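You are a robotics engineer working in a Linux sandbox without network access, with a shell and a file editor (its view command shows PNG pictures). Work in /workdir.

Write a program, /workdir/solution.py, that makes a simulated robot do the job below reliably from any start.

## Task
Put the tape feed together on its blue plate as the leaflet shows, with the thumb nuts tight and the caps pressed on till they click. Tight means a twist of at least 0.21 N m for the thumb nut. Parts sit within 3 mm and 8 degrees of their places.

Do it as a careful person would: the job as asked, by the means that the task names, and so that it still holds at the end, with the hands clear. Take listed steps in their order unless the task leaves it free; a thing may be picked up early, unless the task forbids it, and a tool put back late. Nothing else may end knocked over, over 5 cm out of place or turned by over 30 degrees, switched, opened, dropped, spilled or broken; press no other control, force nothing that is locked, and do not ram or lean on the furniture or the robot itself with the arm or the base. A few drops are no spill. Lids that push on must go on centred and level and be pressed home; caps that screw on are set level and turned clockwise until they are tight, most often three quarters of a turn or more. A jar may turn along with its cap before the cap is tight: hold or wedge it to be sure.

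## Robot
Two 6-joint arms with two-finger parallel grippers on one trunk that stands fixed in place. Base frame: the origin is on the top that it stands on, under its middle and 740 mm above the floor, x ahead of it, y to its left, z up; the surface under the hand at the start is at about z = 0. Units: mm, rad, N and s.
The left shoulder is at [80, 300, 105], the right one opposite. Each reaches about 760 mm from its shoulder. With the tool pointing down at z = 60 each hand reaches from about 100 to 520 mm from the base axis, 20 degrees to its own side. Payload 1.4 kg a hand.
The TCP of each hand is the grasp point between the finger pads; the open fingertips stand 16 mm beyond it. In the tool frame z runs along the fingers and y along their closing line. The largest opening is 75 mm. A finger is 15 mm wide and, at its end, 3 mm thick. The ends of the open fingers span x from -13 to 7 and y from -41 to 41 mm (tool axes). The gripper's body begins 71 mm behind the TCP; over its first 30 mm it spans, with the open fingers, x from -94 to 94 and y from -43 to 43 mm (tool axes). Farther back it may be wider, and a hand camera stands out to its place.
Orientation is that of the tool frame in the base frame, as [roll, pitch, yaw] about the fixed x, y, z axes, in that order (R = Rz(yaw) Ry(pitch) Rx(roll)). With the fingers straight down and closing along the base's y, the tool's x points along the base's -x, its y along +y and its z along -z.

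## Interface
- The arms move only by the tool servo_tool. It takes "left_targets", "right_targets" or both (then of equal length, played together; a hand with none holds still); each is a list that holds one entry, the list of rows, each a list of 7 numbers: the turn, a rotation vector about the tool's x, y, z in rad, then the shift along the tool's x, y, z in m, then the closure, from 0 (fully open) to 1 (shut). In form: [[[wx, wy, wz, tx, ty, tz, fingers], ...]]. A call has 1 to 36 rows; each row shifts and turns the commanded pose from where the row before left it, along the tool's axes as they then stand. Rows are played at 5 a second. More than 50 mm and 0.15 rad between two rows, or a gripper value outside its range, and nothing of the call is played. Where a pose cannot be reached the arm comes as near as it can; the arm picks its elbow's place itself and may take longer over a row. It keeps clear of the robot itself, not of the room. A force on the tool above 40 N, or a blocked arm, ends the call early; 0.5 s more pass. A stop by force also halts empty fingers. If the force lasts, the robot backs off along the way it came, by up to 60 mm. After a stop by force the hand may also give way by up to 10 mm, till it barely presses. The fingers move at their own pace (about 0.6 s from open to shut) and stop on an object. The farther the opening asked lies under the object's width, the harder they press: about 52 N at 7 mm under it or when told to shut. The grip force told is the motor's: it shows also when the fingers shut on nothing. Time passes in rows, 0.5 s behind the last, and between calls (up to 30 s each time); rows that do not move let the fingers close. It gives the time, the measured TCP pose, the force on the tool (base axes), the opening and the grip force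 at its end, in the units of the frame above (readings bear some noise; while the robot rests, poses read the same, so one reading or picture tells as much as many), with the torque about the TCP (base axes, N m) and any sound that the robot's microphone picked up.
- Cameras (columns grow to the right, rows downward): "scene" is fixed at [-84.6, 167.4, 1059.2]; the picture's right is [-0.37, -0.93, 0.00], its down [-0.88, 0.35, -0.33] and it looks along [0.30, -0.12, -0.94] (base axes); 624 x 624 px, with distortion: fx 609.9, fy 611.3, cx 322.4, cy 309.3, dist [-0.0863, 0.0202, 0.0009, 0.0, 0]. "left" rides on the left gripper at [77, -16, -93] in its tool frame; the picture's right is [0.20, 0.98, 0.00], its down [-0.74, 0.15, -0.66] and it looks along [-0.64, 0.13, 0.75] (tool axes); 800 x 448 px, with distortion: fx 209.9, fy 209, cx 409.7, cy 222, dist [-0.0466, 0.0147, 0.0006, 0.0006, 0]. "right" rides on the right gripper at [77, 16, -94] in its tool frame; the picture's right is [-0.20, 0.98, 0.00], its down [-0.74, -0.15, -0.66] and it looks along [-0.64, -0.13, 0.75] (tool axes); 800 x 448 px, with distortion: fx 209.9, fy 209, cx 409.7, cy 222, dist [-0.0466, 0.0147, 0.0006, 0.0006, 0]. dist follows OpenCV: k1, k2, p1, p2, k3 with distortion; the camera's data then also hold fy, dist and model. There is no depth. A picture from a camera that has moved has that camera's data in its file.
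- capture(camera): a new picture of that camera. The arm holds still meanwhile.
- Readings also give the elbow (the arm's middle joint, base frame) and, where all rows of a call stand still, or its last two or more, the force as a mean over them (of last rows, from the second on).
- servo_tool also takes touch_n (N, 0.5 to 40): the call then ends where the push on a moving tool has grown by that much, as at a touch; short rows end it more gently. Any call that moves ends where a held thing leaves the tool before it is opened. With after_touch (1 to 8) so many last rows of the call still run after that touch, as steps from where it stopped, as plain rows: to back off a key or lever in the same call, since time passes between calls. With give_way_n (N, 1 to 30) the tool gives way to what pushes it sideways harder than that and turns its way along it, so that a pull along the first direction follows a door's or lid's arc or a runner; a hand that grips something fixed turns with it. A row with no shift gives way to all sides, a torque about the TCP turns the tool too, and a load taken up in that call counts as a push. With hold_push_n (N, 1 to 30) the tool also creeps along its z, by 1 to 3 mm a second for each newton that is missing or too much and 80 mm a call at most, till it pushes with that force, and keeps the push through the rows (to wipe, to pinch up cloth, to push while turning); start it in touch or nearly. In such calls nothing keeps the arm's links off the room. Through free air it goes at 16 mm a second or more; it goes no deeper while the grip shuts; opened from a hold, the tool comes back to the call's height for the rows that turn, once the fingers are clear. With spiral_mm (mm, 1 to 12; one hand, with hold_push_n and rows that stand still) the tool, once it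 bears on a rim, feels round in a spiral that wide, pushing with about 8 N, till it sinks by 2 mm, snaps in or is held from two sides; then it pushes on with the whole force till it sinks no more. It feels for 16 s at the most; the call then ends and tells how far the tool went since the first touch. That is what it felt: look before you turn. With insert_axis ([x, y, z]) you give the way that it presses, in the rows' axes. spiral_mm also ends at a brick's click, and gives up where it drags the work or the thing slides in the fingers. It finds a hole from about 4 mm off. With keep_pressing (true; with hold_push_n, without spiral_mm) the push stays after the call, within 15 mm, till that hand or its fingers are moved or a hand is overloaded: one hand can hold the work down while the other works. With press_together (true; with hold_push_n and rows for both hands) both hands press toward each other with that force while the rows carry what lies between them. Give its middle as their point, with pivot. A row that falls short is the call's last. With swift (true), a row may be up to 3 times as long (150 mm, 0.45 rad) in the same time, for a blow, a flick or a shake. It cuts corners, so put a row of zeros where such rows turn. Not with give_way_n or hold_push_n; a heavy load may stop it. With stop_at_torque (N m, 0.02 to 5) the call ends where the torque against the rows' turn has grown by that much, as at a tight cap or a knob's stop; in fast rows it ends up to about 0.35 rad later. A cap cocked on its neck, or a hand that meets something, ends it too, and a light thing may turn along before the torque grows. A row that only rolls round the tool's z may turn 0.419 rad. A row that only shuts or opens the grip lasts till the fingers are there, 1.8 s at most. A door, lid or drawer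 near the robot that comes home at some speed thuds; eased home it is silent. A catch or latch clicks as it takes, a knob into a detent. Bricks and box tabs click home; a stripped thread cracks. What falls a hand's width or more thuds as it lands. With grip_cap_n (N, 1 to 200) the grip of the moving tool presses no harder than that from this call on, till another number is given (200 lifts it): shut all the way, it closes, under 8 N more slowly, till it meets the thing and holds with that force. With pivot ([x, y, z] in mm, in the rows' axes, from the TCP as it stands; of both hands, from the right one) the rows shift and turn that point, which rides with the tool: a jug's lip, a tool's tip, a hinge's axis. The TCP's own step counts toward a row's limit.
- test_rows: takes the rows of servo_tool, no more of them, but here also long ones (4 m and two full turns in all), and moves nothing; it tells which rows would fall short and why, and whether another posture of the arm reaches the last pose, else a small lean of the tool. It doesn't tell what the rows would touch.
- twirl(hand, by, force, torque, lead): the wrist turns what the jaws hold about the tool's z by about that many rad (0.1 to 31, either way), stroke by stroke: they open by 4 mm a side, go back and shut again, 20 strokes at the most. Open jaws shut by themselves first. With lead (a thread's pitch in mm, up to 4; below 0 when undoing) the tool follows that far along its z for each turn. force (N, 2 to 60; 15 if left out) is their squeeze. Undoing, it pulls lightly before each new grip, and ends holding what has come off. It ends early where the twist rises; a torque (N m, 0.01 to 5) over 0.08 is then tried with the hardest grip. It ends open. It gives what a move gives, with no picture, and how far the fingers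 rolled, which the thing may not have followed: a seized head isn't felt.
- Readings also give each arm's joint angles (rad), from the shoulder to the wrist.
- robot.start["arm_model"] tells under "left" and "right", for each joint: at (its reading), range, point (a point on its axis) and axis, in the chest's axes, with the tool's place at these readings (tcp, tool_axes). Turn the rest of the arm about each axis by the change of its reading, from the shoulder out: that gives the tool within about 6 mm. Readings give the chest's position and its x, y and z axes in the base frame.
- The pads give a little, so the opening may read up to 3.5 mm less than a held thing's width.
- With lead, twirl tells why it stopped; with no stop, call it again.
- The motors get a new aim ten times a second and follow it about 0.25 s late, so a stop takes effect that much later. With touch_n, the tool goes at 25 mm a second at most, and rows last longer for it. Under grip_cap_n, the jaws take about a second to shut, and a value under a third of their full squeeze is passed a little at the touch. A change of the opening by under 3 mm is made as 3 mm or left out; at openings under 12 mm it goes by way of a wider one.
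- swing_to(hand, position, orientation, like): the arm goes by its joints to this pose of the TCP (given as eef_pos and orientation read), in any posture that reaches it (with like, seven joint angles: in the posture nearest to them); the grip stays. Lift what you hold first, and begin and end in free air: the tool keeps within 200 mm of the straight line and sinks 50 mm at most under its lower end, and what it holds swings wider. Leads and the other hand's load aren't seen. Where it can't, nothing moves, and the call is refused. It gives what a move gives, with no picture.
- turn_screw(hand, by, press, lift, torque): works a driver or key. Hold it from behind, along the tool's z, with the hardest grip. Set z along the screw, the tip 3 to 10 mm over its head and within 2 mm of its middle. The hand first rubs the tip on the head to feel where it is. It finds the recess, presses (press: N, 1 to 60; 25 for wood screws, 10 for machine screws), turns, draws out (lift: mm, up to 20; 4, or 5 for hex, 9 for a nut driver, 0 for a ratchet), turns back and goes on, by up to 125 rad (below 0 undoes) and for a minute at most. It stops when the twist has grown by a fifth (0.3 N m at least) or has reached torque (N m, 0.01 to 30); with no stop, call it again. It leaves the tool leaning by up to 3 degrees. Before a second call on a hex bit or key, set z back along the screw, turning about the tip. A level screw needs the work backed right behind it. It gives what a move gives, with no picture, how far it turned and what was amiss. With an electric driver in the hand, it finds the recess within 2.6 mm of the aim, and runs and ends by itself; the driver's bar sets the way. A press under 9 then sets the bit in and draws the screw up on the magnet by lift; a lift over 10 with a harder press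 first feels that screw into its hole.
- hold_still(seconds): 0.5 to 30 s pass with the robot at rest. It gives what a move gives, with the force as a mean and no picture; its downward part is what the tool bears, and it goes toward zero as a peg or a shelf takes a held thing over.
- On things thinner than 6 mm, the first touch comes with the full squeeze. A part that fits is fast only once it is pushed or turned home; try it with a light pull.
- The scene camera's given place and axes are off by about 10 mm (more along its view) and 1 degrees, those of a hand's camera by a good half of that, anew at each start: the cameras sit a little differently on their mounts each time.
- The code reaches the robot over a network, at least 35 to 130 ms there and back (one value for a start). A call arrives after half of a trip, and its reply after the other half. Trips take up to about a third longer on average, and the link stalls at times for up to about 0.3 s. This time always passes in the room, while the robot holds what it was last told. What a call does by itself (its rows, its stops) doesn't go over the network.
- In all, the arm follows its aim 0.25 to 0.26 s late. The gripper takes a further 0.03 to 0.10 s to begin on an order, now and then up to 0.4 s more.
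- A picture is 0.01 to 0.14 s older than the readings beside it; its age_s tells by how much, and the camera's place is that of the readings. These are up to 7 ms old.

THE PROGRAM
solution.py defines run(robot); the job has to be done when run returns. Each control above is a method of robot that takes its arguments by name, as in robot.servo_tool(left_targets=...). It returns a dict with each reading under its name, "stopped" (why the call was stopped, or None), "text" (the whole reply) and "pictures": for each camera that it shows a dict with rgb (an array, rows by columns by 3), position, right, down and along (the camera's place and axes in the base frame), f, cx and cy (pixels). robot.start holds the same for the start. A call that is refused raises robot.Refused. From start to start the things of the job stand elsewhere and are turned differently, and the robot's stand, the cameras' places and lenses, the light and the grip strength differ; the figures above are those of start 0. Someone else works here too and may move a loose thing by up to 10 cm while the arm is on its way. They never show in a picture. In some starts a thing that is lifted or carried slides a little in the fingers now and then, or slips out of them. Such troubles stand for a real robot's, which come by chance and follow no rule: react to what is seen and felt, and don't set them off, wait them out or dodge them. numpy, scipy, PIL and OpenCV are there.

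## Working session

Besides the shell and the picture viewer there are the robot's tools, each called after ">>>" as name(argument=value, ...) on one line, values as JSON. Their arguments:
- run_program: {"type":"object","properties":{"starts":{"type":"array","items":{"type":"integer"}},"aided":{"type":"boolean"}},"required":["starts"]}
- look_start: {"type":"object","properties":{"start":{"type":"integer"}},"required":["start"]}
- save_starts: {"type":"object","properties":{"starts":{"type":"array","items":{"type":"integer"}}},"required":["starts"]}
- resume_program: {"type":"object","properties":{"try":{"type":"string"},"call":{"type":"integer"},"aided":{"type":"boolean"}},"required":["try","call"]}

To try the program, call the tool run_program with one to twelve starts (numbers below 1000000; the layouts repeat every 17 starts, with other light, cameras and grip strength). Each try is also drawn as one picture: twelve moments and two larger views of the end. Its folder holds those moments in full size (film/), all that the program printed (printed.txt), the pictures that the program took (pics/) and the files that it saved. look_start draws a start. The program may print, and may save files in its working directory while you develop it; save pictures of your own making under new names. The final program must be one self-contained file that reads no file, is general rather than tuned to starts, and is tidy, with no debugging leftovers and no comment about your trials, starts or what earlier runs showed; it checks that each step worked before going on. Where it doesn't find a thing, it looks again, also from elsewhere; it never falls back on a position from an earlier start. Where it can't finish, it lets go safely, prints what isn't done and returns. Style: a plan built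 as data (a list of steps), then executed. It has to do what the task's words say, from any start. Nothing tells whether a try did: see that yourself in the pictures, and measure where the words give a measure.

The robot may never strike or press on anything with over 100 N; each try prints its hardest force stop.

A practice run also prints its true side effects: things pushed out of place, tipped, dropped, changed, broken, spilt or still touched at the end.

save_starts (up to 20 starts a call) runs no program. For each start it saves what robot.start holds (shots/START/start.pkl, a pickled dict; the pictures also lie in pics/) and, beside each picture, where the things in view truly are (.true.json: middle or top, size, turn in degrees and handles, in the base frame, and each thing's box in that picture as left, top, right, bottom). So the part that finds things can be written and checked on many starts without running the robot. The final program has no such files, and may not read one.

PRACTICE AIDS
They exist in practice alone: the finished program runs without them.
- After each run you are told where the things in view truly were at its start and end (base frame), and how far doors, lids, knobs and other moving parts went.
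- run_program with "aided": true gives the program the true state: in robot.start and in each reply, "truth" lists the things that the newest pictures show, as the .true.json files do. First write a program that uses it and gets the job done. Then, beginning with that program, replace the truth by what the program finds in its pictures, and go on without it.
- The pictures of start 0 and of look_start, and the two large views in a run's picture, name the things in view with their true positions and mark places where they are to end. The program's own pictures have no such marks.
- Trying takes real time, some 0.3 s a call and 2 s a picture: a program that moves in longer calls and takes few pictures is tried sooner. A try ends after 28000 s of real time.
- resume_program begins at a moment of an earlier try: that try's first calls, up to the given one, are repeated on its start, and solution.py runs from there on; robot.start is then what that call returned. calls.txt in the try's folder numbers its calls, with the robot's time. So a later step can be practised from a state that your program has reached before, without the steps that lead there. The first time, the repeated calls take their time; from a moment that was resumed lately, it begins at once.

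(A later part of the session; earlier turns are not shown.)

>>> run_program(starts=[29,33,34,35,36,37,38,39])

```text
start 29: the program ran to its end; ended at 246 s after 187 calls; force stops 0; side effects: none; picture: runs/031_start29/film.png
truly, at the start (base frame, mm): brake washer middle [267.0, 325.0, 4.0], turned 52.0 degrees; reel platter middle [106.0, 107.0, 12.0], turned -61.0 degrees; small tape reel middle [421.0, 168.0, 10.0], turned 4.0 degrees; keeper disc middle [243.0, 225.0, 8.0], turned 149.0 degrees; roller bush middle [600.0, -269.0, 5.0], turned 177.0 degrees; roller bush middle [397.0, -122.0, 5.0], turned -172.0 degrees; drive roller middle [280.0, -210.0, 11.0], turned 20.0 degrees; roller bridge middle [423.0, 25.0, 5.0], turned -179.0 degrees; guide roller middle [469.0, -284.0, 12.0], turned -36.0 degrees; guide roller middle [379.0, -336.0, 12.0], turned -117.0 degrees; tape guide middle [250.0, -401.0, 20.0], turned 60.0 degrees; thumb nut middle [206.0, -207.0, 8.0], turned -151.0 degrees; thumb nut middle [140.0, 306.0, 8.0], turned 85.0 degrees; post cap middle [352.0, -149.0, 8.0], turned -70.0 degrees; post cap middle [309.0, -338.0, 8.0], turned -103.0 degrees; window lid middle [415.0, 478.0, 24.0], turned -90.0 degrees
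truly, at the end (base frame, mm): brake washer middle [331.0, 100.0, 16.0], turned 13.0 degrees; reel platter middle [15.0, 132.0, 12.0], turned -63.0 degrees; keeper disc middle [243.0, 225.0, 8.0], turned 149.0 degrees; roller bush middle [288.0, -46.0, 17.0], turned -138.0 degrees; drive roller middle [280.0, -210.0, 11.0], turned 20.0 degrees; pinch roller middle [162.0, -82.0, 11.0], turned 159.0 degrees; guide roller middle [469.0, -284.0, 12.0], turned -36.0 degrees; thumb nut middle [206.0, -207.0, 8.0], turned -151.0 degrees; thumb nut middle [194.0, 43.0, 8.0], turned -59.0 degrees; purple sample box middle [185.0, -575.0, 9.0], turned 0.0 degrees; long partition middle [213.0, 485.0, 17.0], turned -90.0 degrees; short partition middle [247.0, 485.0, 17.0], turned -90.0 degrees; white mailer left inner wall middle [60.0, -601.0, 2.0], turned to 0.0 degrees (shut 90.0, open 0.0); teal sample box middle [270.0, -590.0, 9.0], turned 0.0 degrees; white mailer left wall top middle [60.0, -635.0, 2.0], turned to 0.0 degrees (shut 90.0, open 0.0); white mailer left back ear middle [147.0, -680.0, 2.0], turned to 0.0 degrees (shut 90.0, open 0.0)
truly, parts that move: white mailer left inner wall turns from 90 (shut) to 0 (open) degrees: 0 at the start, 0 to 0 on the way, 0 at the end; white mailer left wall top turns from 90 (shut) to 0 (open) degrees: 0 at the start, 0 to 0 on the way, 0 at the end; white mailer left back ear turns from 90 (shut) to 0 (open) degrees: 0 at the start, 0 to 0 on the way, 0 at the end
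platter on the spindle: the platter is not where it was seen before
platter on the spindle: the platter is not where it was seen before
platter on the spindle: there is no free way for the hand
Stopped: the platter could not be set down. Not done: platter on the spindle; pinch roller on the far axle; drive roller on the near axle; guide roller on the far guide post; guide roller on the near guide post; reel on the platter; bridge on the axles; keeper on the spindle; tape guide on the pins; cap on the far guide post; cap on the near guide post; thumb nut on the spindle; thumb nut on the far axle; thumb nut on the near axle.

start 33: the program ran to its end; ended at 1208 s after 804 calls; force stops 0; side effects: none; picture: runs/031_start33/film.png
truly, at the start (base frame, mm): brake washer middle [183.0, -111.0, 4.0], turned -69.0 degrees; reel platter middle [256.0, 200.0, 12.0], turned -23.0 degrees; small tape reel middle [475.0, -46.0, 10.0], turned -162.0 degrees; keeper disc middle [514.0, 192.0, 8.0], turned -94.0 degrees; roller bush middle [479.0, -305.0, 5.0], turned -129.0 degrees; roller bush middle [456.0, -116.0, 5.0], turned 71.0 degrees; drive roller middle [223.0, -21.0, 11.0], turned -120.0 degrees; pinch roller middle [347.0, -384.0, 11.0], turned -11.0 degrees; roller bridge middle [193.0, -260.0, 5.0], turned 155.0 degrees; guide roller middle [505.0, -129.0, 12.0], turned 16.0 degrees; guide roller middle [375.0, -286.0, 12.0], turned 176.0 degrees; tape guide middle [151.0, -380.0, 20.0], turned -86.0 degrees; thumb nut middle [279.0, 78.0, 8.0], turned 7.0 degrees; thumb nut middle [202.0, 50.0, 8.0], turned 177.0 degrees; thumb nut middle [126.0, 49.0, 8.0], turned 60.0 degrees; post cap middle [482.0, -261.0, 8.0], turned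 -165.0 degrees
truly, at the end (base frame, mm): reel platter middle [380.0, 0.0, 31.0], turned -40.0 degrees; small tape reel middle [379.0, -1.0, 32.0], turned -135.0 degrees; keeper disc middle [380.0, 0.0, 51.0], turned -128.0 degrees; drive roller middle [338.0, -146.0, 33.0], turned 178.0 degrees; pinch roller middle [392.0, -146.0, 33.0], turned 48.0 degrees; roller bridge middle [365.0, -147.0, 50.0], turned 90.0 degrees; guide roller middle [317.0, -62.0, 32.0], turned 69.0 degrees; guide roller middle [410.0, -92.0, 32.0], turned -156.0 degrees; tape guide middle [366.0, -196.0, 32.0], turned -90.0 degrees; thumb nut middle [338.0, -146.0, 62.0], turned -60.0 degrees; thumb nut middle [392.0, -146.0, 62.0], turned 82.0 degrees; thumb nut middle [380.0, 0.0, 66.0], turned 62.0 degrees; post cap middle [317.0, -62.0, 53.0], turned -126.0 degrees; post cap middle [410.0, -92.0, 53.0], turned 83.0 degrees; purple sample box middle [235.0, -675.0, 9.0], turned 0.0 degrees; white mailer left inner wall middle [110.0, -701.0, 2.0], turned to 0.0 degrees (shut 90.0, open 0.0)
truly, parts that move: white mailer left inner wall turns from 90 (shut) to 0 (open) degrees: 0 at the start, 0 to 0 on the way, 0 at the end
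The tape feed is put together.

start 34: the program ran to its end; ended at 1145 s after 775 calls; force stops 0; side effects: none; picture: runs/031_start34/film.png
truly, at the start (base frame, mm): brake washer middle [114.0, 108.0, 4.0], turned 109.0 degrees; reel platter middle [285.0, 305.0, 12.0], turned 174.0 degrees; small tape reel middle [453.0, 189.0, 10.0], turned 50.0 degrees; keeper disc middle [464.0, 294.0, 8.0], turned -148.0 degrees; roller bush middle [260.0, -160.0, 5.0], turned 135.0 degrees; roller bush middle [111.0, 37.0, 5.0], turned -130.0 degrees; drive roller middle [477.0, -39.0, 11.0], turned -42.0 degrees; pinch roller middle [417.0, -405.0, 11.0], turned -48.0 degrees; roller bridge middle [239.0, -259.0, 5.0], turned -94.0 degrees; guide roller middle [214.0, 27.0, 12.0], turned 155.0 degrees; guide roller middle [425.0, -146.0, 12.0], turned 112.0 degrees; tape guide middle [495.0, -343.0, 20.0], turned -175.0 degrees; thumb nut middle [340.0, -162.0, 8.0], turned 16.0 degrees; thumb nut middle [479.0, -277.0, 8.0], turned -10.0 degrees; thumb nut middle [191.0, -109.0, 8.0], turned 74.0 degrees; post cap middle [215.0, -201.0, 8.0], turned -176.0 degrees
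truly, at the end (base frame, mm): reel platter middle [379.0, 100.0, 31.0], turned 141.0 degrees; small tape reel middle [380.0, 101.0, 32.0], turned 4.0 degrees; keeper disc middle [380.0, 101.0, 51.0], turned -178.0 degrees; drive roller middle [339.0, -46.0, 33.0], turned -1.0 degrees; pinch roller middle [392.0, -47.0, 33.0], turned 6.0 degrees; roller bridge middle [366.0, -46.0, 50.0], turned -90.0 degrees; guide roller middle [410.0, 8.0, 32.0], turned 153.0 degrees; guide roller middle [317.0, 38.0, 32.0], turned 95.0 degrees; tape guide middle [366.0, -96.0, 32.0], turned -90.0 degrees; thumb nut middle [338.0, -46.0, 62.0], turned -20.0 degrees; thumb nut middle [392.0, -46.0, 62.0], turned -42.0 degrees; thumb nut middle [380.0, 100.0, 66.0], turned 95.0 degrees; post cap middle [317.0, 38.0, 53.0], turned -155.0 degrees; post cap middle [410.0, 8.0, 53.0], turned 124.0 degrees; white mailer left inner wall middle [110.0, -601.0, 2.0], turned to 0.0 degrees (shut 90.0, open 0.0); white mailer left wall top middle [110.0, -635.0, 2.0], turned to 0.0 degrees (shut 90.0, open 0.0)
truly, parts that move: white mailer left inner wall turns from 90 (shut) to 0 (open) degrees: 0 at the start, 0 to 0 on the way, 0 at the end; white mailer left wall top turns from 90 (shut) to 0 (open) degrees: 0 at the start, 0 to 0 on the way, 0 at the end
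The tape feed is put together.

start 35: the program ran to its end; ended at 1166 s after 774 calls; force stops 0; side effects: none; picture: runs/031_start35/film.png
truly, at the start (base frame, mm): brake washer middle [212.0, 48.0, 4.0], turned 107.0 degrees; reel platter middle [175.0, 294.0, 12.0], turned 14.0 degrees; small tape reel middle [481.0, 192.0, 10.0], turned -105.0 degrees; keeper disc middle [389.0, 337.0, 8.0], turned 126.0 degrees; roller bush middle [292.0, -199.0, 5.0], turned 5.0 degrees; roller bush middle [357.0, -321.0, 5.0], turned 95.0 degrees; drive roller middle [489.0, -126.0, 11.0], turned 115.0 degrees; pinch roller middle [221.0, -284.0, 11.0], turned -52.0 degrees; roller bridge middle [540.0, -316.0, 5.0], turned -130.0 degrees; guide roller middle [118.0, 36.0, 12.0], turned -12.0 degrees; guide roller middle [437.0, -205.0, 12.0], turned -166.0 degrees; tape guide middle [238.0, -102.0, 20.0], turned 52.0 degrees; thumb nut middle [280.0, 359.0, 8.0], turned -15.0 degrees; thumb nut middle [142.0, -87.0, 8.0], turned -178.0 degrees; thumb nut middle [155.0, -176.0, 8.0], turned -5.0 degrees; post cap middle [113.0, -38.0, 8.0], turned 72.0 degrees
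truly, at the end (base frame, mm): reel platter middle [380.0, 150.0, 31.0], turned -41.0 degrees; small tape reel middle [379.0, 150.0, 32.0], turned -116.0 degrees; keeper disc middle [380.0, 150.0, 51.0], turned 93.0 degrees; drive roller middle [337.0, 4.0, 33.0], turned 61.0 degrees; pinch roller middle [391.0, 4.0, 33.0], turned 16.0 degrees; roller bridge middle [366.0, 4.0, 50.0], turned -90.0 degrees; guide roller middle [410.0, 58.0, 32.0], turned 111.0 degrees; guide roller middle [317.0, 88.0, 32.0], turned -125.0 degrees; tape guide middle [364.0, -46.0, 32.0], turned 90.0 degrees; thumb nut middle [380.0, 150.0, 66.0], turned -75.0 degrees; thumb nut middle [392.0, 4.0, 62.0], turned -158.0 degrees; thumb nut middle [338.0, 4.0, 62.0], turned 8.0 degrees; post cap middle [410.0, 58.0, 53.0], turned 120.0 degrees; post cap middle [317.0, 88.0, 53.0], turned 2.0 degrees; long partition middle [229.0, 535.0, 17.0], turned -90.0 degrees; long partition middle [263.0, 535.0, 17.0], turned -90.0 degrees
drive roller on the near axle: the drive roller is not where it was seen before
The tape feed is put together.

start 36: the program ran to its end; ended at 1149 s after 814 calls; force stops 0; side effects: none; picture: runs/031_start36/film.png
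truly, at the start (base frame, mm): brake washer middle [439.0, 169.0, 4.0], turned 73.0 degrees; reel platter middle [353.0, 130.0, 12.0], turned 9.0 degrees; small tape reel middle [472.0, 95.0, 10.0], turned -8.0 degrees; keeper disc middle [178.0, 56.0, 8.0], turned -41.0 degrees; roller bush middle [261.0, -172.0, 5.0], turned 165.0 degrees; roller bush middle [478.0, -259.0, 5.0], turned 17.0 degrees; drive roller middle [404.0, -323.0, 11.0], turned 88.0 degrees; pinch roller middle [397.0, -408.0, 11.0], turned -5.0 degrees; roller bridge middle [109.0, -130.0, 5.0], turned -127.0 degrees; guide roller middle [480.0, -169.0, 12.0], turned 54.0 degrees; guide roller middle [480.0, -49.0, 12.0], turned -50.0 degrees; tape guide middle [164.0, -244.0, 20.0], turned -101.0 degrees; thumb nut middle [172.0, -25.0, 8.0], turned -82.0 degrees; thumb nut middle [231.0, -109.0, 8.0], turned -49.0 degrees; thumb nut middle [123.0, 145.0, 8.0], turned 141.0 degrees; post cap middle [315.0, -322.0, 8.0], turned -149.0 degrees
truly, at the end (base frame, mm): reel platter middle [380.0, -1.0, 31.0], turned -4.0 degrees; small tape reel middle [380.0, 0.0, 32.0], turned -40.0 degrees; keeper disc middle [380.0, 0.0, 51.0], turned -68.0 degrees; drive roller middle [337.0, -146.0, 33.0], turned 90.0 degrees; pinch roller middle [392.0, -146.0, 33.0], turned 69.0 degrees; roller bridge middle [365.0, -146.0, 50.0], turned 90.0 degrees; guide roller middle [410.0, -92.0, 32.0], turned 115.0 degrees; guide roller middle [317.0, -62.0, 32.0], turned -32.0 degrees; tape guide middle [365.0, -195.0, 32.0], turned 90.0 degrees; thumb nut middle [338.0, -146.0, 62.0], turned -143.0 degrees; thumb nut middle [392.0, -146.0, 62.0], turned -91.0 degrees; thumb nut middle [380.0, 0.0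, 66.0], turned 71.0 degrees; post cap middle [410.0, -92.0, 53.0], turned -112.0 degrees; post cap middle [317.0, -62.0, 53.0], turned -92.0 degrees; purple sample box middle [235.0, -675.0, 9.0], turned 0.0 degrees; white mailer left inner wall middle [110.0, -701.0, 2.0], turned to 0.0 degrees (shut 90.0, open 0.0)
truly, parts that move: white mailer left inner wall turns from 90 (shut) to 0 (open) degrees: 0 at the start, 0 to 0 on the way, 0 at the end
bush on the far axle: the bush is not where it was seen before
bush on the far axle: the bush is not where it was seen before
The tape feed is put together.

start 37: the program ran to its end; ended at 1232 s after 879 calls; force stops 0; side effects: none; picture: runs/031_start37/film.png
truly, at the start (base frame, mm): brake washer middle [465.0, 323.0, 4.0], turned 92.0 degrees; reel platter middle [340.0, 235.0, 12.0], turned -90.0 degrees; small tape reel middle [486.0, 73.0, 10.0], turned -11.0 degrees; keeper disc middle [203.0, 241.0, 8.0], turned 171.0 degrees; roller bush middle [276.0, -360.0, 5.0], turned 36.0 degrees; roller bush middle [364.0, -182.0, 5.0], turned 89.0 degrees; drive roller middle [198.0, -25.0, 11.0], turned -7.0 degrees; pinch roller middle [455.0, -312.0, 11.0], turned 171.0 degrees; roller bridge middle [448.0, -147.0, 5.0], turned 91.0 degrees; guide roller middle [190.0, 38.0, 12.0], turned -103.0 degrees; guide roller middle [242.0, -252.0, 12.0], turned -162.0 degrees; tape guide middle [203.0, -112.0, 20.0], turned 45.0 degrees; thumb nut middle [459.0, -87.0, 8.0], turned -133.0 degrees; thumb nut middle [494.0, 262.0, 8.0], turned 110.0 degrees; thumb nut middle [469.0, 180.0, 8.0], turned -76.0 degrees; post cap middle [361.0, -249.0, 8.0], turned 53.0 degrees
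truly, at the end (base frame, mm): reel platter middle [380.0, 100.0, 31.0], turned -123.0 degrees; small tape reel middle [380.0, 99.0, 32.0], turned -15.0 degrees; keeper disc middle [380.0, 99.0, 51.0], turned 131.0 degrees; drive roller middle [338.0, -47.0, 33.0], turned -76.0 degrees; pinch roller middle [392.0, -47.0, 33.0], turned -149.0 degrees; roller bridge middle [365.0, -47.0, 50.0], turned 90.0 degrees; guide roller middle [317.0, 38.0, 32.0], turned -86.0 degrees; guide roller middle [410.0, 8.0, 32.0], turned -134.0 degrees; tape guide middle [366.0, -96.0, 32.0], turned 90.0 degrees; thumb nut middle [392.0, -46.0, 62.0], turned -112.0 degrees; thumb nut middle [338.0, -46.0, 62.0], turned 45.0 degrees; thumb nut middle [380.0, 100.0, 66.0], turned -149.0 degrees; post cap middle [410.0, 8.0, 53.0], turned 86.0 degrees; post cap middle [317.0, 38.0, 53.0], turned -63.0 degrees; purple sample box middle [235.0, -575.0, 9.0], turned 0.0 degrees; white mailer left inner wall middle [110.0, -601.0, 2.0], turned to 0.0 degrees (shut 90.0, open 0.0)
truly, parts that move: white mailer left inner wall turns from 90 (shut) to 0 (open) degrees: 0 at the start, 0 to 0 on the way, 0 at the end
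platter on the spindle: the platter slipped out of the fingers
The tape feed is put together.

start 38: the program ran to its end; ended at 1199 s after 830 calls; force stops 1, the hardest at 40 N; side effects: none; picture: runs/031_start38/film.png
truly, at the start (base frame, mm): brake washer middle [174.0, 140.0, 4.0], turned 107.0 degrees; reel platter middle [258.0, 248.0, 12.0], turned -106.0 degrees; small tape reel middle [439.0, 81.0, 10.0], turned -88.0 degrees; keeper disc middle [453.0, 181.0, 8.0], turned -105.0 degrees; roller bush middle [264.0, -225.0, 5.0], turned -87.0 degrees; roller bush middle [358.0, -230.0, 5.0], turned -53.0 degrees; drive roller middle [207.0, -330.0, 11.0], turned -14.0 degrees; pinch roller middle [191.0, -184.0, 11.0], turned 130.0 degrees; roller bridge middle [436.0, -136.0, 5.0], turned -26.0 degrees; guide roller middle [507.0, -387.0, 12.0], turned 46.0 degrees; guide roller middle [91.0, -56.0, 12.0], turned -154.0 degrees; tape guide middle [344.0, -377.0, 20.0], turned 2.0 degrees; thumb nut middle [116.0, 221.0, 8.0], turned -52.0 degrees; thumb nut middle [293.0, 160.0, 8.0], turned -94.0 degrees; thumb nut middle [49.0, 74.0, 8.0], turned 177.0 degrees; post cap middle [288.0, -293.0, 8.0], turned 111.0 degrees
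truly, at the end (base frame, mm): reel platter middle [329.0, 50.0, 31.0], turned -135.0 degrees; small tape reel middle [329.0, 50.0, 32.0], turned -116.0 degrees; keeper disc middle [330.0, 50.0, 51.0], turned -125.0 degrees; roller bush middle [287.0, -96.0, 17.0], turned 8.0 degrees; drive roller middle [287.0, -96.0, 33.0], turned 28.0 degrees; pinch roller middle [341.0, -96.0, 33.0], turned 111.0 degrees; roller bridge middle [315.0, -96.0, 50.0], turned -90.0 degrees; guide roller middle [360.0, -42.0, 32.0], turned 116.0 degrees; guide roller middle [267.0, -12.0, 32.0], turned 140.0 degrees; tape guide middle [314.0, -146.0, 32.0], turned 89.0 degrees; thumb nut middle [288.0, -96.0, 62.0], turned -171.0 degrees; thumb nut middle [330.0, 50.0, 66.0], turned 168.0 degrees; thumb nut middle [342.0, -96.0, 62.0], turned 162.0 degrees; post cap middle [360.0, -42.0, 53.0], turned 151.0 degrees; post cap middle [267.0, -12.0, 53.0], turned -81.0 degrees; purple sample box middle [185.0, -625.0, 9.0], turned 0.0 degrees
pinch roller on the far axle: the pinch roller is not where it was seen before
The tape feed is put together.

start 39: the program ran to its end; ended at 1203 s after 834 calls; force stops 0; side effects: none; picture: runs/031_start39/film.png
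truly, at the start (base frame, mm): brake washer middle [351.0, 324.0, 4.0], turned -32.0 degrees; reel platter middle [340.0, 235.0, 12.0], turned -90.0 degrees; small tape reel middle [449.0, 184.0, 10.0], turned 116.0 degrees; keeper disc middle [463.0, 289.0, 8.0], turned 99.0 degrees; roller bush middle [202.0, -275.0, 5.0], turned 120.0 degrees; roller bush middle [480.0, -44.0, 5.0], turned -17.0 degrees; drive roller middle [206.0, -108.0, 11.0], turned 57.0 degrees; pinch roller middle [331.0, -175.0, 11.0], turned 102.0 degrees; roller bridge middle [533.0, -270.0, 5.0], turned -176.0 degrees; guide roller middle [429.0, -253.0, 12.0], turned -151.0 degrees; guide roller middle [317.0, -383.0, 12.0], turned 34.0 degrees; tape guide middle [102.0, -4.0, 20.0], turned 144.0 degrees; thumb nut middle [236.0, 322.0, 8.0], turned 160.0 degrees; thumb nut middle [255.0, 123.0, 8.0], turned -80.0 degrees; thumb nut middle [148.0, 134.0, 8.0], turned 137.0 degrees; post cap middle [82.0, -149.0, 8.0], turned -126.0 degrees
truly, at the end (base frame, mm): reel platter middle [380.0, 100.0, 31.0], turned -109.0 degrees; keeper disc middle [380.0, 100.0, 51.0], turned 68.0 degrees; drive roller middle [338.0, -47.0, 33.0], turned 38.0 degrees; pinch roller middle [392.0, -46.0, 33.0], turned 116.0 degrees; roller bridge middle [366.0, -46.0, 50.0], turned -90.0 degrees; guide roller middle [410.0, 8.0, 32.0], turned -120.0 degrees; guide roller middle [317.0, 38.0, 32.0], turned 103.0 degrees; tape guide middle [364.0, -96.0, 32.0], turned 89.0 degrees; thumb nut middle [380.0, 100.0, 66.0], turned 133.0 degrees; thumb nut middle [338.0, -46.0, 62.0], turned -74.0 degrees; thumb nut middle [392.0, -46.0, 62.0], turned 59.0 degrees; post cap middle [317.0, 38.0, 53.0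], turned -122.0 degrees; post cap middle [410.0, 8.0, 53.0], turned -36.0 degrees; white mailer left inner wall middle [110.0, -601.0, 2.0], turned to 0.0 degrees (shut 90.0, open 0.0); long partition middle [229.0, 485.0, 17.0], turned -90.0 degrees; white mailer left wall top middle [110.0, -635.0, 2.0], turned to 0.0 degrees (shut 90.0, open 0.0)
truly, parts that move: white mailer left inner wall turns from 90 (shut) to 0 (open) degrees: 0 at the start, 0 to 0 on the way, 0 at the end; white mailer left wall top turns from 90 (shut) to 0 (open) degrees: 0 at the start, 0 to 0 on the way, 0 at the end
drive roller on the near axle: the drive roller slipped out of the fingers
The tape feed is put together.
```

```bash
cd /workdir; python dev/dg.py 031 | sed 's/off \[[^]]*\];* *//g' | cut -c1-420; L=runs/031_start29/log.txt; sed -n "$(grep -n 'STEP 3 ' $L | cut -d: -f1),\$p" $L | cut -c1-220
```

```text
== 031_start29
   cal plate [312.6  16.1   0. ] yaw -0.01; leaflet[167.925.30.1]yaw-0.03
   3 platter pick_up !! the platter is not where it was seen before') @36; pick_up !! the platter is not where it was seen before') @37; thread_on !! there is no free way for the hand') @40; recover !! the platter could not be set down') @40
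== 031_start33
   cal plate [361.6 -87.7   0. ] yaw -0.03; leaflet[177.5-7.70.]yaw0.00
   1 bush height 4.37 @31
   3 platter SEARCH
   11 tape SEARCH; cost 4.4 right lean 0.00 grip(18,0)
   14 thumb strokes 12 0.05 0.22 0.13 0.2 0.12 0.17 0.25 0.27 0.33 0.16|-0.05 0.08 0.34 0.12 0.37 0.22 0.47
== 031_start34
   cal plate [376.6  19.3   0. ] yaw -0.00; leaflet[178.10.70.1]yaw-0.00
   11 tape cost 3.2 right lean 0.36 grip(56.4,0); sup plate 0.66 @80; sup plate 0.61 @81
   15 thumb low 8.76; height 3.70 @102
== 031_start35
   cal plate [360.4  84.7   0. ] yaw 0.04; leaflet[178.40.60.1]yaw-0.00
   5 drive pick_up !! the drive roller is not where it was seen before') @47
   14 thumb height 3.05 @97
   16 thumb low 5.41; 
== 031_start36
   cal plate [359.6 -81.7   0. ] yaw -0.01; leaflet[174.1-109.-0.]yaw0.02
   0 bush pick_up !! the bush is not where it was seen before') @22; pick_up !! the bush is not where it was seen before') @23
   7 guide 
   14 thumb low 6.25; 
   16 thumb strokes 12 -0.04 0.19 0.34 0.31 0.28 0.27 0.24 0.21 0.11 0.15|-0.09 0.07 0.33 0.52
== 031_start37
   cal plate [363.   8.   0.] yaw -0.02; leaflet[178.50.90.1]yaw-0.00
   3 platter sup platt 0.23 @39; [210] stopped in row 1 (left hand): the held thing left the tool; the commanded; thread_on !! e platter slipped out of the fingers') @39; sup platt 0.07 @40; height None @40; sup platt 0.05 @41; height None @41; sup platt 0.07 @42; height None @42
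   11 tape sup plate 0.64 @86; sup plate 0.66 @87
   14 thumb strokes 12 -0.04 0.07 0.27 0.24 0.24 0.26 0.22 0.23 0.23 0.41|-0.01 0.18 0.45
   15 thumb low 7.02; low 7.19; low 7.15
   16 thumb strokes 15 -0.04 0.12 0.36 0.4 0.42 0.47
== 031_start38
   cal plate [306.  -35.3   0. ] yaw -0.03; leaflet[184.8-78.10.]yaw0.02
   1 bush [154] stopped in row 1 (right hand): the force on the tool passed its limit at 4
   4 pinch pick_up !! the pinch roller is not where it was seen before') @41
   6 guide 
   7 guide low 34.41
   11 tape sup plate 0.58 @81; sup plate 0.56 @82
   14 thumb height 3.20 @97
   15 thumb cost 3.1 right lean 0.00 grip(27.5,0); height 3.43 @102
   16 thumb RELAY cost 4.1 left lean 0.20 grip(27.5,0); low 8.74; strokes 12 0.08 0.08 0.05 0.08 0.08 0.08 0.05 0.08 0.06 0.04|-0.02 0.09 0.23 0.37 0.39 0.49
== 031_start39
   cal plate [361.6  29.3   0. ] yaw 0.04; leaflet[169.12.20.1]yaw-0.02
   0 bush low 30.76
   5 drive [287] stopped in row 3 (right hand): the held thing left the tool; the commanded; pick_up !! e drive roller slipped out of the fingers') @49
   9 bridge RELAY cost 6.6 right lean 0.20 grip(26,25,skew)
   11 tape cost 3.3 right lean 0.20 grip(56.4,0)
   14 thumb strokes 11 |-0.01 0.26 0.51; height 4.04 @102
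   15 thumb strokes 12 -0.02 0.22 0.41 0.4 0.42 0.39 0.38 0.3 0.3 0.27|-0.04 0.11 0.29 0.49
   16 thumb low 6.16; 
   200 STEP 3 platter on the spindle
   200    allowed_move -> cost 0.1 left lean 0.00 grip(24,0) from [103.6 108.5  -0.7] yaw -1.35 score 0.95 to [328.1  96.3  20. ] yaw -0.65 final True
   204     shot 36 3:pick_up
   204    take_in keeper 242,222 0.96 | platter 54,120 0.98
   204    pick_up !! Mishap('the platter is not where it was seen before')
   206       . 1 p [-211.3   92.3   74.6] yaw -1.34 lag [-0.9  0.9  2.5] F [-0.6, 0.4, 1.2] T [0.05, -0.01, -0.01] op 47.6 0.0
   206    recover -> None
   206    allowed_move -> cost 0.3 left lean 0.00 grip(24,0) from [ 54.  120.4   1.2] yaw -1.06 score 0.98 to [328.1  96.3  20. ] yaw -0.65 final True
   208     shot 37 3:pick_up
   208    take_in thumb nut 140,305 0.97 | keeper 242,222 0.96 | platter 13,135 0.98
   208    pick_up !! Mishap('the platter is not where it was seen before')
   210       . 1 p [-260.1  102.3   71.8] yaw -1.06 lag [-0.6  0.3  0.3] F [0.5, -2.4, 1.2] T [0.01, -0.06, -0.04] op 47.6 0.2
   210    recover -> None
   210    allowed_move -> cost 0.6 left lean 0.00 grip(24,0) from [ 12.6 134.8   1.5] yaw -2.93 score 0.98 to [328.1  96.3  20. ] yaw -0.65 final True
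   217     shot 38 3:pick_up
   217    take_in platter 13,135 0.97
   220     shot 39 3:pick_up
   220       fit platter sup 0.95 col 0.86 sh 0.89 moved [-1.2  0.  -0.   0.   0.  -0. ]
   221    take_hold off [-0.7  1.7  1. ] op 22.9 43.2
   223     shot 40 3:pick_up
   223       fit platter sup 0.98 col 0.98 sh 0.88 moved [-0.3 -0.2  0.2 -0.2  0.4 -0. ]
   223    pick_up -> None
   223    thread_on !! Mishap('there is no free way for the hand')
   224       . 1 p [-303.3  113.1   75.3] yaw -2.93 lag [-0.9 -2.9 -1.9] F [-0.2, -0.7, -2.6] T [-0.01, -0.03, -0.03] op 22.9 43.4
   224    recover !! Mishap('the platter could not be set down')
   234    lower -> 1.93
   246 END
```

```bash
cd /workdir && L=runs/031_start38/log.txt; sed -n "$(grep -n 'STEP 1 ' $L | cut -d: -f1),$(grep -n 'STEP 2 ' $L | cut -d: -f1)p" $L | cut -c1-420; grep -n "15[0-9]\.[0-9] s\|14[5-9]\.[0-9] s" runs/031_start38/calls.txt | cut -c1-300; head -3 runs/031_start38/calls.txt
```

```text
   120 STEP 1 bush on the near axle
   120    allowed_move -> cost 0.6 right lean 0.00 grip(24,0) from [ 341.7 -235.9    0.4] yaw 0.22 score 0.96 to [ 276.3 -100.6   12. ] yaw 1.29 final True
   124     shot 26 1:pick_up
   124    take_in bush 340,-237 0.99 | cap 402,-326 0.98 | tape guide 321,-385 0.84 | cap 268,-297 0.96
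   129     shot 27 1:pick_up
   129       fit bush sup 0.90 col 1.00 sh 1.00 moved [ 0.6  1.3  0.4 -0.  -0.  -0. ]
   134    take_hold off [ 1.   1.1 -0.2] op 22.5 58.5
   135     shot 28 1:pick_up
   135       fit bush sup 0.94 col 1.00 sh 0.76 moved [-0.1 -0.3 -0.4 -0.5  2.8 -0. ]
   135    pick_up -> None
   140     shot 29 1:thread_on
   140       fit bush sup 0.94 col 1.00 sh 0.77 moved [-0.  -0.1 -0.  -0.4  0.3  0. ]
   140       fit plate sup 0.76 col 0.93 sh 0.75 moved [-0.7  1.5  0.8  0.4 -0.3  0.2]
   154    lower -> 0.59
   154    thread_on -> [275.6 -99.4  12.1] yaw 1.29
   154     >> stopped in row 1 (right hand): the force on the tool passed its limit at 40 N (the readings are from after the stop); the commanded pose is now the measured one ['stopped in row 1 (right hand): the force on the tool passed its limit at 40 N (the readings are from after the stop); the commanded pose is now the measured one']
   156     shot 30 1:height_on_post
   156       fit plate sup 0.75 col 0.93 sh 0.75 moved [ 1.  -0.4  0.7  0.1 -0.3 -0.1]
   156       fit bush sup 0.95 col 1.00 sh 0.75 moved [ 0.1 -0.5 -1.3  0.1  0.   0. ]
   156    height_on_post -> -1.28
   156 STEP 2 brake washer on the spindle
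107:107 145.2 s servo_tool
108:108 146.0 s servo_tool
109:109 147.0 s servo_tool
110:110 147.9 s servo_tool
111:111 148.9 s servo_tool
112:112 149.9 s servo_tool
113:113 150.8 s servo_tool
114:114 151.8 s servo_tool
115:115 152.8 s servo_tool
116:116 153.5 s servo_tool
117:117 154.4 s servo_tool
118:118 155.8 s servo_tool
119:119 155.8 s capture
805:805 1147.4 s servo_tool
806:806 1148.2 s servo_tool
807:807 1148.9 s servo_tool
808:808 1150.4 s servo_tool
809:809 1157.2 s servo_tool
810:810 1158.2 s servo_tool
1 3.8 s servo_tool
2 6.6 s servo_tool
3 6.6 s capture
```

```bash
cd /workdir && cat > solution.py <<'EOF'
def run(robot):
    k=lambda r:{n[6:]:r[n] for n in r if n.startswith('right_') and 'elbow' not in n}
    print(k(robot.start))
    r=robot.hold_still(seconds=0.5); print(k(r))
    r=robot.servo_tool(right_targets=[[[0,0,0,0,0,0,1-36/75]]]); print(k(r), r['stopped'])
EOF
```

```text
(no output)
```

>>> resume_program(try="031_start38", call=116)

```text
start 38: the program ran to its end; ended at 156 s after 2 calls; force stops 0; side effects: none; picture: runs/032_start38/film.png
truly, at the start (base frame, mm): brake washer middle [174.0, 140.0, 4.0], turned 107.0 degrees; reel platter middle [258.0, 248.0, 12.0], turned -106.0 degrees; small tape reel middle [439.0, 81.0, 10.0], turned -88.0 degrees; keeper disc middle [453.0, 181.0, 8.0], turned -105.0 degrees; roller bush middle [264.0, -225.0, 5.0], turned -87.0 degrees; roller bush middle [358.0, -230.0, 5.0], turned -53.0 degrees; drive roller middle [207.0, -330.0, 11.0], turned -14.0 degrees; pinch roller middle [191.0, -184.0, 11.0], turned 130.0 degrees; roller bridge middle [436.0, -136.0, 5.0], turned -26.0 degrees; guide roller middle [507.0, -387.0, 12.0], turned 46.0 degrees;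 guide roller middle [91.0, -56.0, 12.0], turned -154.0 degrees; tape guide middle [344.0, -377.0, 20.0], turned 2.0 degrees; thumb nut middle [116.0, 221.0, 8.0], turned -52.0 degrees; thumb nut middle [293.0, 160.0, 8.0], turned -94.0 degrees; thumb nut middle [49.0, 74.0, 8.0], turned 177.0 degrees; post cap middle [288.0, -293.0, 8.0], turned 111.0 degrees
truly, at the end (base frame, mm): brake washer middle [174.0, 140.0, 4.0], turned 107.0 degrees; reel platter middle [258.0, 248.0, 12.0], turned -106.0 degrees; small tape reel middle [439.0, 81.0, 10.0], turned -88.0 degrees; keeper disc middle [453.0, 181.0, 8.0], turned -105.0 degrees; roller bush middle [341.0, -96.0, 17.0], turned -55.0 degrees; roller bush middle [287.0, -96.0, 17.0], turned 8.0 degrees; pinch roller middle [191.0, -184.0, 11.0], turned 130.0 degrees; roller bridge middle [436.0, -136.0, 5.0], turned -26.0 degrees; guide roller middle [507.0, -387.0, 12.0], turned 46.0 degrees; guide roller middle [91.0, -56.0, 12.0], turned -154.0 degrees; thumb nut middle [116.0, 221.0, 8.0], turned -52.0 degrees; thumb nut middle [293.0, 160.0, 8.0], turned -94.0 degrees; thumb nut middle [49.0, 74.0, 8.0], turned 177.0 degrees; post cap middle [420.0, -315.0, 8.0], turned -140.0 degrees; long partition middle [179.0, 435.0, 17.0], turned -90.0 degrees; long partition middle [213.0, 435.0, 17.0], turned -90.0 degrees
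{'eef_pos': [285.5, -80.8, 31.3], 'orientation': [-3.114, 0.124, -1.759], 'force': [-0.2, -0.1, 13.7], 'wrist_torque': [-0.09, 0.08, -0.03], 'opening': 22.5, 'gripper_force': 57.9, 'joint angles': [0.824, 0.25, 0.0, 1.908, 0.866, 1.529, -0.555]}
{'eef_pos': [285.7, -81.0, 31.1], 'orientation': [-3.114, 0.122, -1.759], 'force': [-1.2, -1.1, 16.0], 'mean force': [-1.13, -0.67, 15.44], 'wrist_torque': [-0.16, 0.11, -0.02], 'opening': 22.5, 'gripper_force': 58.4, 'joint angles': [0.822, 0.25, 0.0, 1.908, 0.866, 1.529, -0.555]}
{'eef_pos': [284.4, -80.5, 29.9], 'orientation': [-3.117, 0.12, -1.757], 'force': [-0.9, 0.3, 12.5], 'mean force': [-0.81, 0.5, 12.76], 'wrist_torque': [-0.14, -0.16, -0.03], 'opening': 36.3, 'gripper_force': 0.1, 'joint angles': [0.826, 0.253, 0.0, 1.909, 0.864, 1.527, -0.555]} None
```

```bash
cd /workdir && cat dev/mc.py
```

```text
# Monte Carlo of the planner on made-up layouts
import os; os.environ['OMP_NUM_THREADS']=os.environ['OPENBLAS_NUM_THREADS']='1'
from off import *
from multiprocessing import Pool
cv2.setNumThreads(1)
LAY=pickle.load(open('dev/layouts.pkl','rb'))
POOL={}
LEFT=('brake washer','platter','reel','keeper')
grp=lambda n: 'L' if n in LEFT else 'N' if n=='thumb nut' else 'R'
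for v in LAY.values():
    for n,p,y in v['parts']: POOL.setdefault(grp(n),[]).append(p-v['plate'])
RUNS=[d.split('/')[1] for d in sorted(glob.glob('runs/02[0-3]_*/cal.pkl'))]
RUNS=[r for r in RUNS if len(pickle.load(open(f'runs/{r}/cal.pkl','rb'))['values'])==38]
def gap2(a,b): return np.linalg.norm(a.points[:,None,:2]-b.points[None,:,:2],axis=2).min()
def put(hand,pose):
    a=hand.solve(pose,slack=-1); P=hand.chain.forward(a)[0]; R=P.R; s=hand.side
    hand.reply=dict(hand.reply); hand.reply[s+'_eef_pos']=P.p; hand.reply[s+'_orientation']=[np.arctan2(R[2,1],R[2,2]),-np.arcsin(R[2,0]),np.arctan2(R[1,0],R[0,0])]
    q=np.zeros(7); q[JOINTS]=a; hand.reply[s+'_joint angles']=q; hand.reply[s+'_opening']=hand.asked; hand.command=P
def make(seed):
    rng=np.random.default_rng(seed); run=RUNS[seed%len(RUNS)]; k=run.split('start')[1]
    class R: start=pickle.load(open(f'shots/{k}/start.pkl','rb'))
    b=Bench(R,[s.kind for s in PLAN]); b.calibration.values=pickle.load(open(f'runs/{run}/cal.pkl','rb'))['values']; b.calibration.values[-3:]=0
    P=np.array([rng.choice([315,365,365,365,365,415]),19.4+50*rng.choice([-4,-3,-2,-2,-1,-1,0,0,0,0,1,1,2,3]),0]); b.calibration.first_plate=Pose(P)
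    b.fixtures.append(Body(LEAFLET,Pose(P+[(178,0,0),(178,0,0),(174,-109,0),(183,33,0),(169,2,0)][rng.integers(5)])))
    class Scene:
        def from_above(s,h,p): return ((p[...,1]-P[1]<375)&(p[...,1]-P[1]>-540)&(p[...,0]>P[0]-330)).astype(float)
    b.scene=Scene()
    for step in sorted(PLAN,key=lambda s:-s.kind.bounds[1][0]):
        while 1:
            pool=POOL[grp(step.kind.name)]; p=P+pool[rng.integers(len(pool))]+np.r_[rng.uniform(-25,25,2),0]
            q=Part(step.kind,Pose.upright(p,rng.uniform(0,6.28)),1,1); pts=q.points*(1,1,0)+UP
            if (b.assembly()[0].gap(pts,-1)>2 and b.fixtures[3].gap(pts,-1)>8 and np.hypot(*pts[:,:2].T).min()>75 and min(np.hypot(*(pts[:,:2]-(80,s*300)).T).min() for s in (1,-1))>47
                and all(flat_gap(p,o.pose.p)>120 or gap2(q,o)>21 and flat_gap(p,o.pose.p)>40 for o in b.loose)): b.loose.append(q); break
    for h in b.hands:
        h.play=lambda *a,**k:True
        put(h,h.hanging(1.25*h.outward,270,175,lean=0.3))
        def travel(goal,obs,h=h): Hand.travel(h,goal,obs); put(h,goal)
        h.travel=travel
    b.out=[]
    return b
def one(seed):
    b=make(seed); out=[]; P=b.calibration.plate.p
    for step in PLAN:
        done=False; where=None
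        for n in range(6):
            parts=b.sightings(step.kind,.5); m=plan_move(b,step,parts) if parts else None
            if m is None: out.append('NOPLAN %s'%step.kind.name+str([p.pose.p[:2].round().astype(int).tolist() for p in parts])); break
            g=m.hold.grip; h=m.hold.hand; stage='in'
            try:
                h.asked=m.hold.wide; b.send(h,(m.source@m.hold.tool).shifted(UP*m.hold.hover)); b.loose.remove(m.part); stage='carry'
                h.load=Body(step.kind,m.hold.tool.inverse); h.asked=g.width; put(h,h.pose)
                b.send(h,(m.target@m.hold.tool).shifted(UP*(step.entry-step.seat+16 if m.final else m.hold.hover)))
            except Mishap as e:
                out.append('WAY(%s) %s%s'%(stage,step.kind.name,m.part.pose.p[:2].round().astype(int).tolist())); h.load=None
                if m.part not in b.loose: b.loose.append(m.part)
                b.spurned.append((h,m.source@m.hold.tool,2.0)); continue
            h.load=None; h.asked=m.hold.narrow; put(h,h.pose)
            if m.cost>8 or (m.final and m.cost>5): out.append('%s%s%s c%.0f'%('' if m.final else 'relay ',step.kind.name,m.part.pose.p[:2].round().astype(int).tolist(),m.cost))
            if m.final: done=True; break
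            b.loose.append(Part(step.kind,m.target,1,1))
        if not done:
            out.append('FAIL'); 
            if parts and parts[0] in b.loose: b.loose.remove(parts[0])
        b.seated.append(Body(step.kind,step.place))
    return '%d %s %s'%(seed,P[:2].astype(int).tolist(),'; '.join(out))
if __name__=='__main__':
    seeds=range(int(sys.argv[1]),int(sys.argv[2])) if sys.argv[1]!='s' else map(int,sys.argv[2:])
    with Pool(2) as p:
        for r in p.imap(one,seeds): print(r,flush=True)
```

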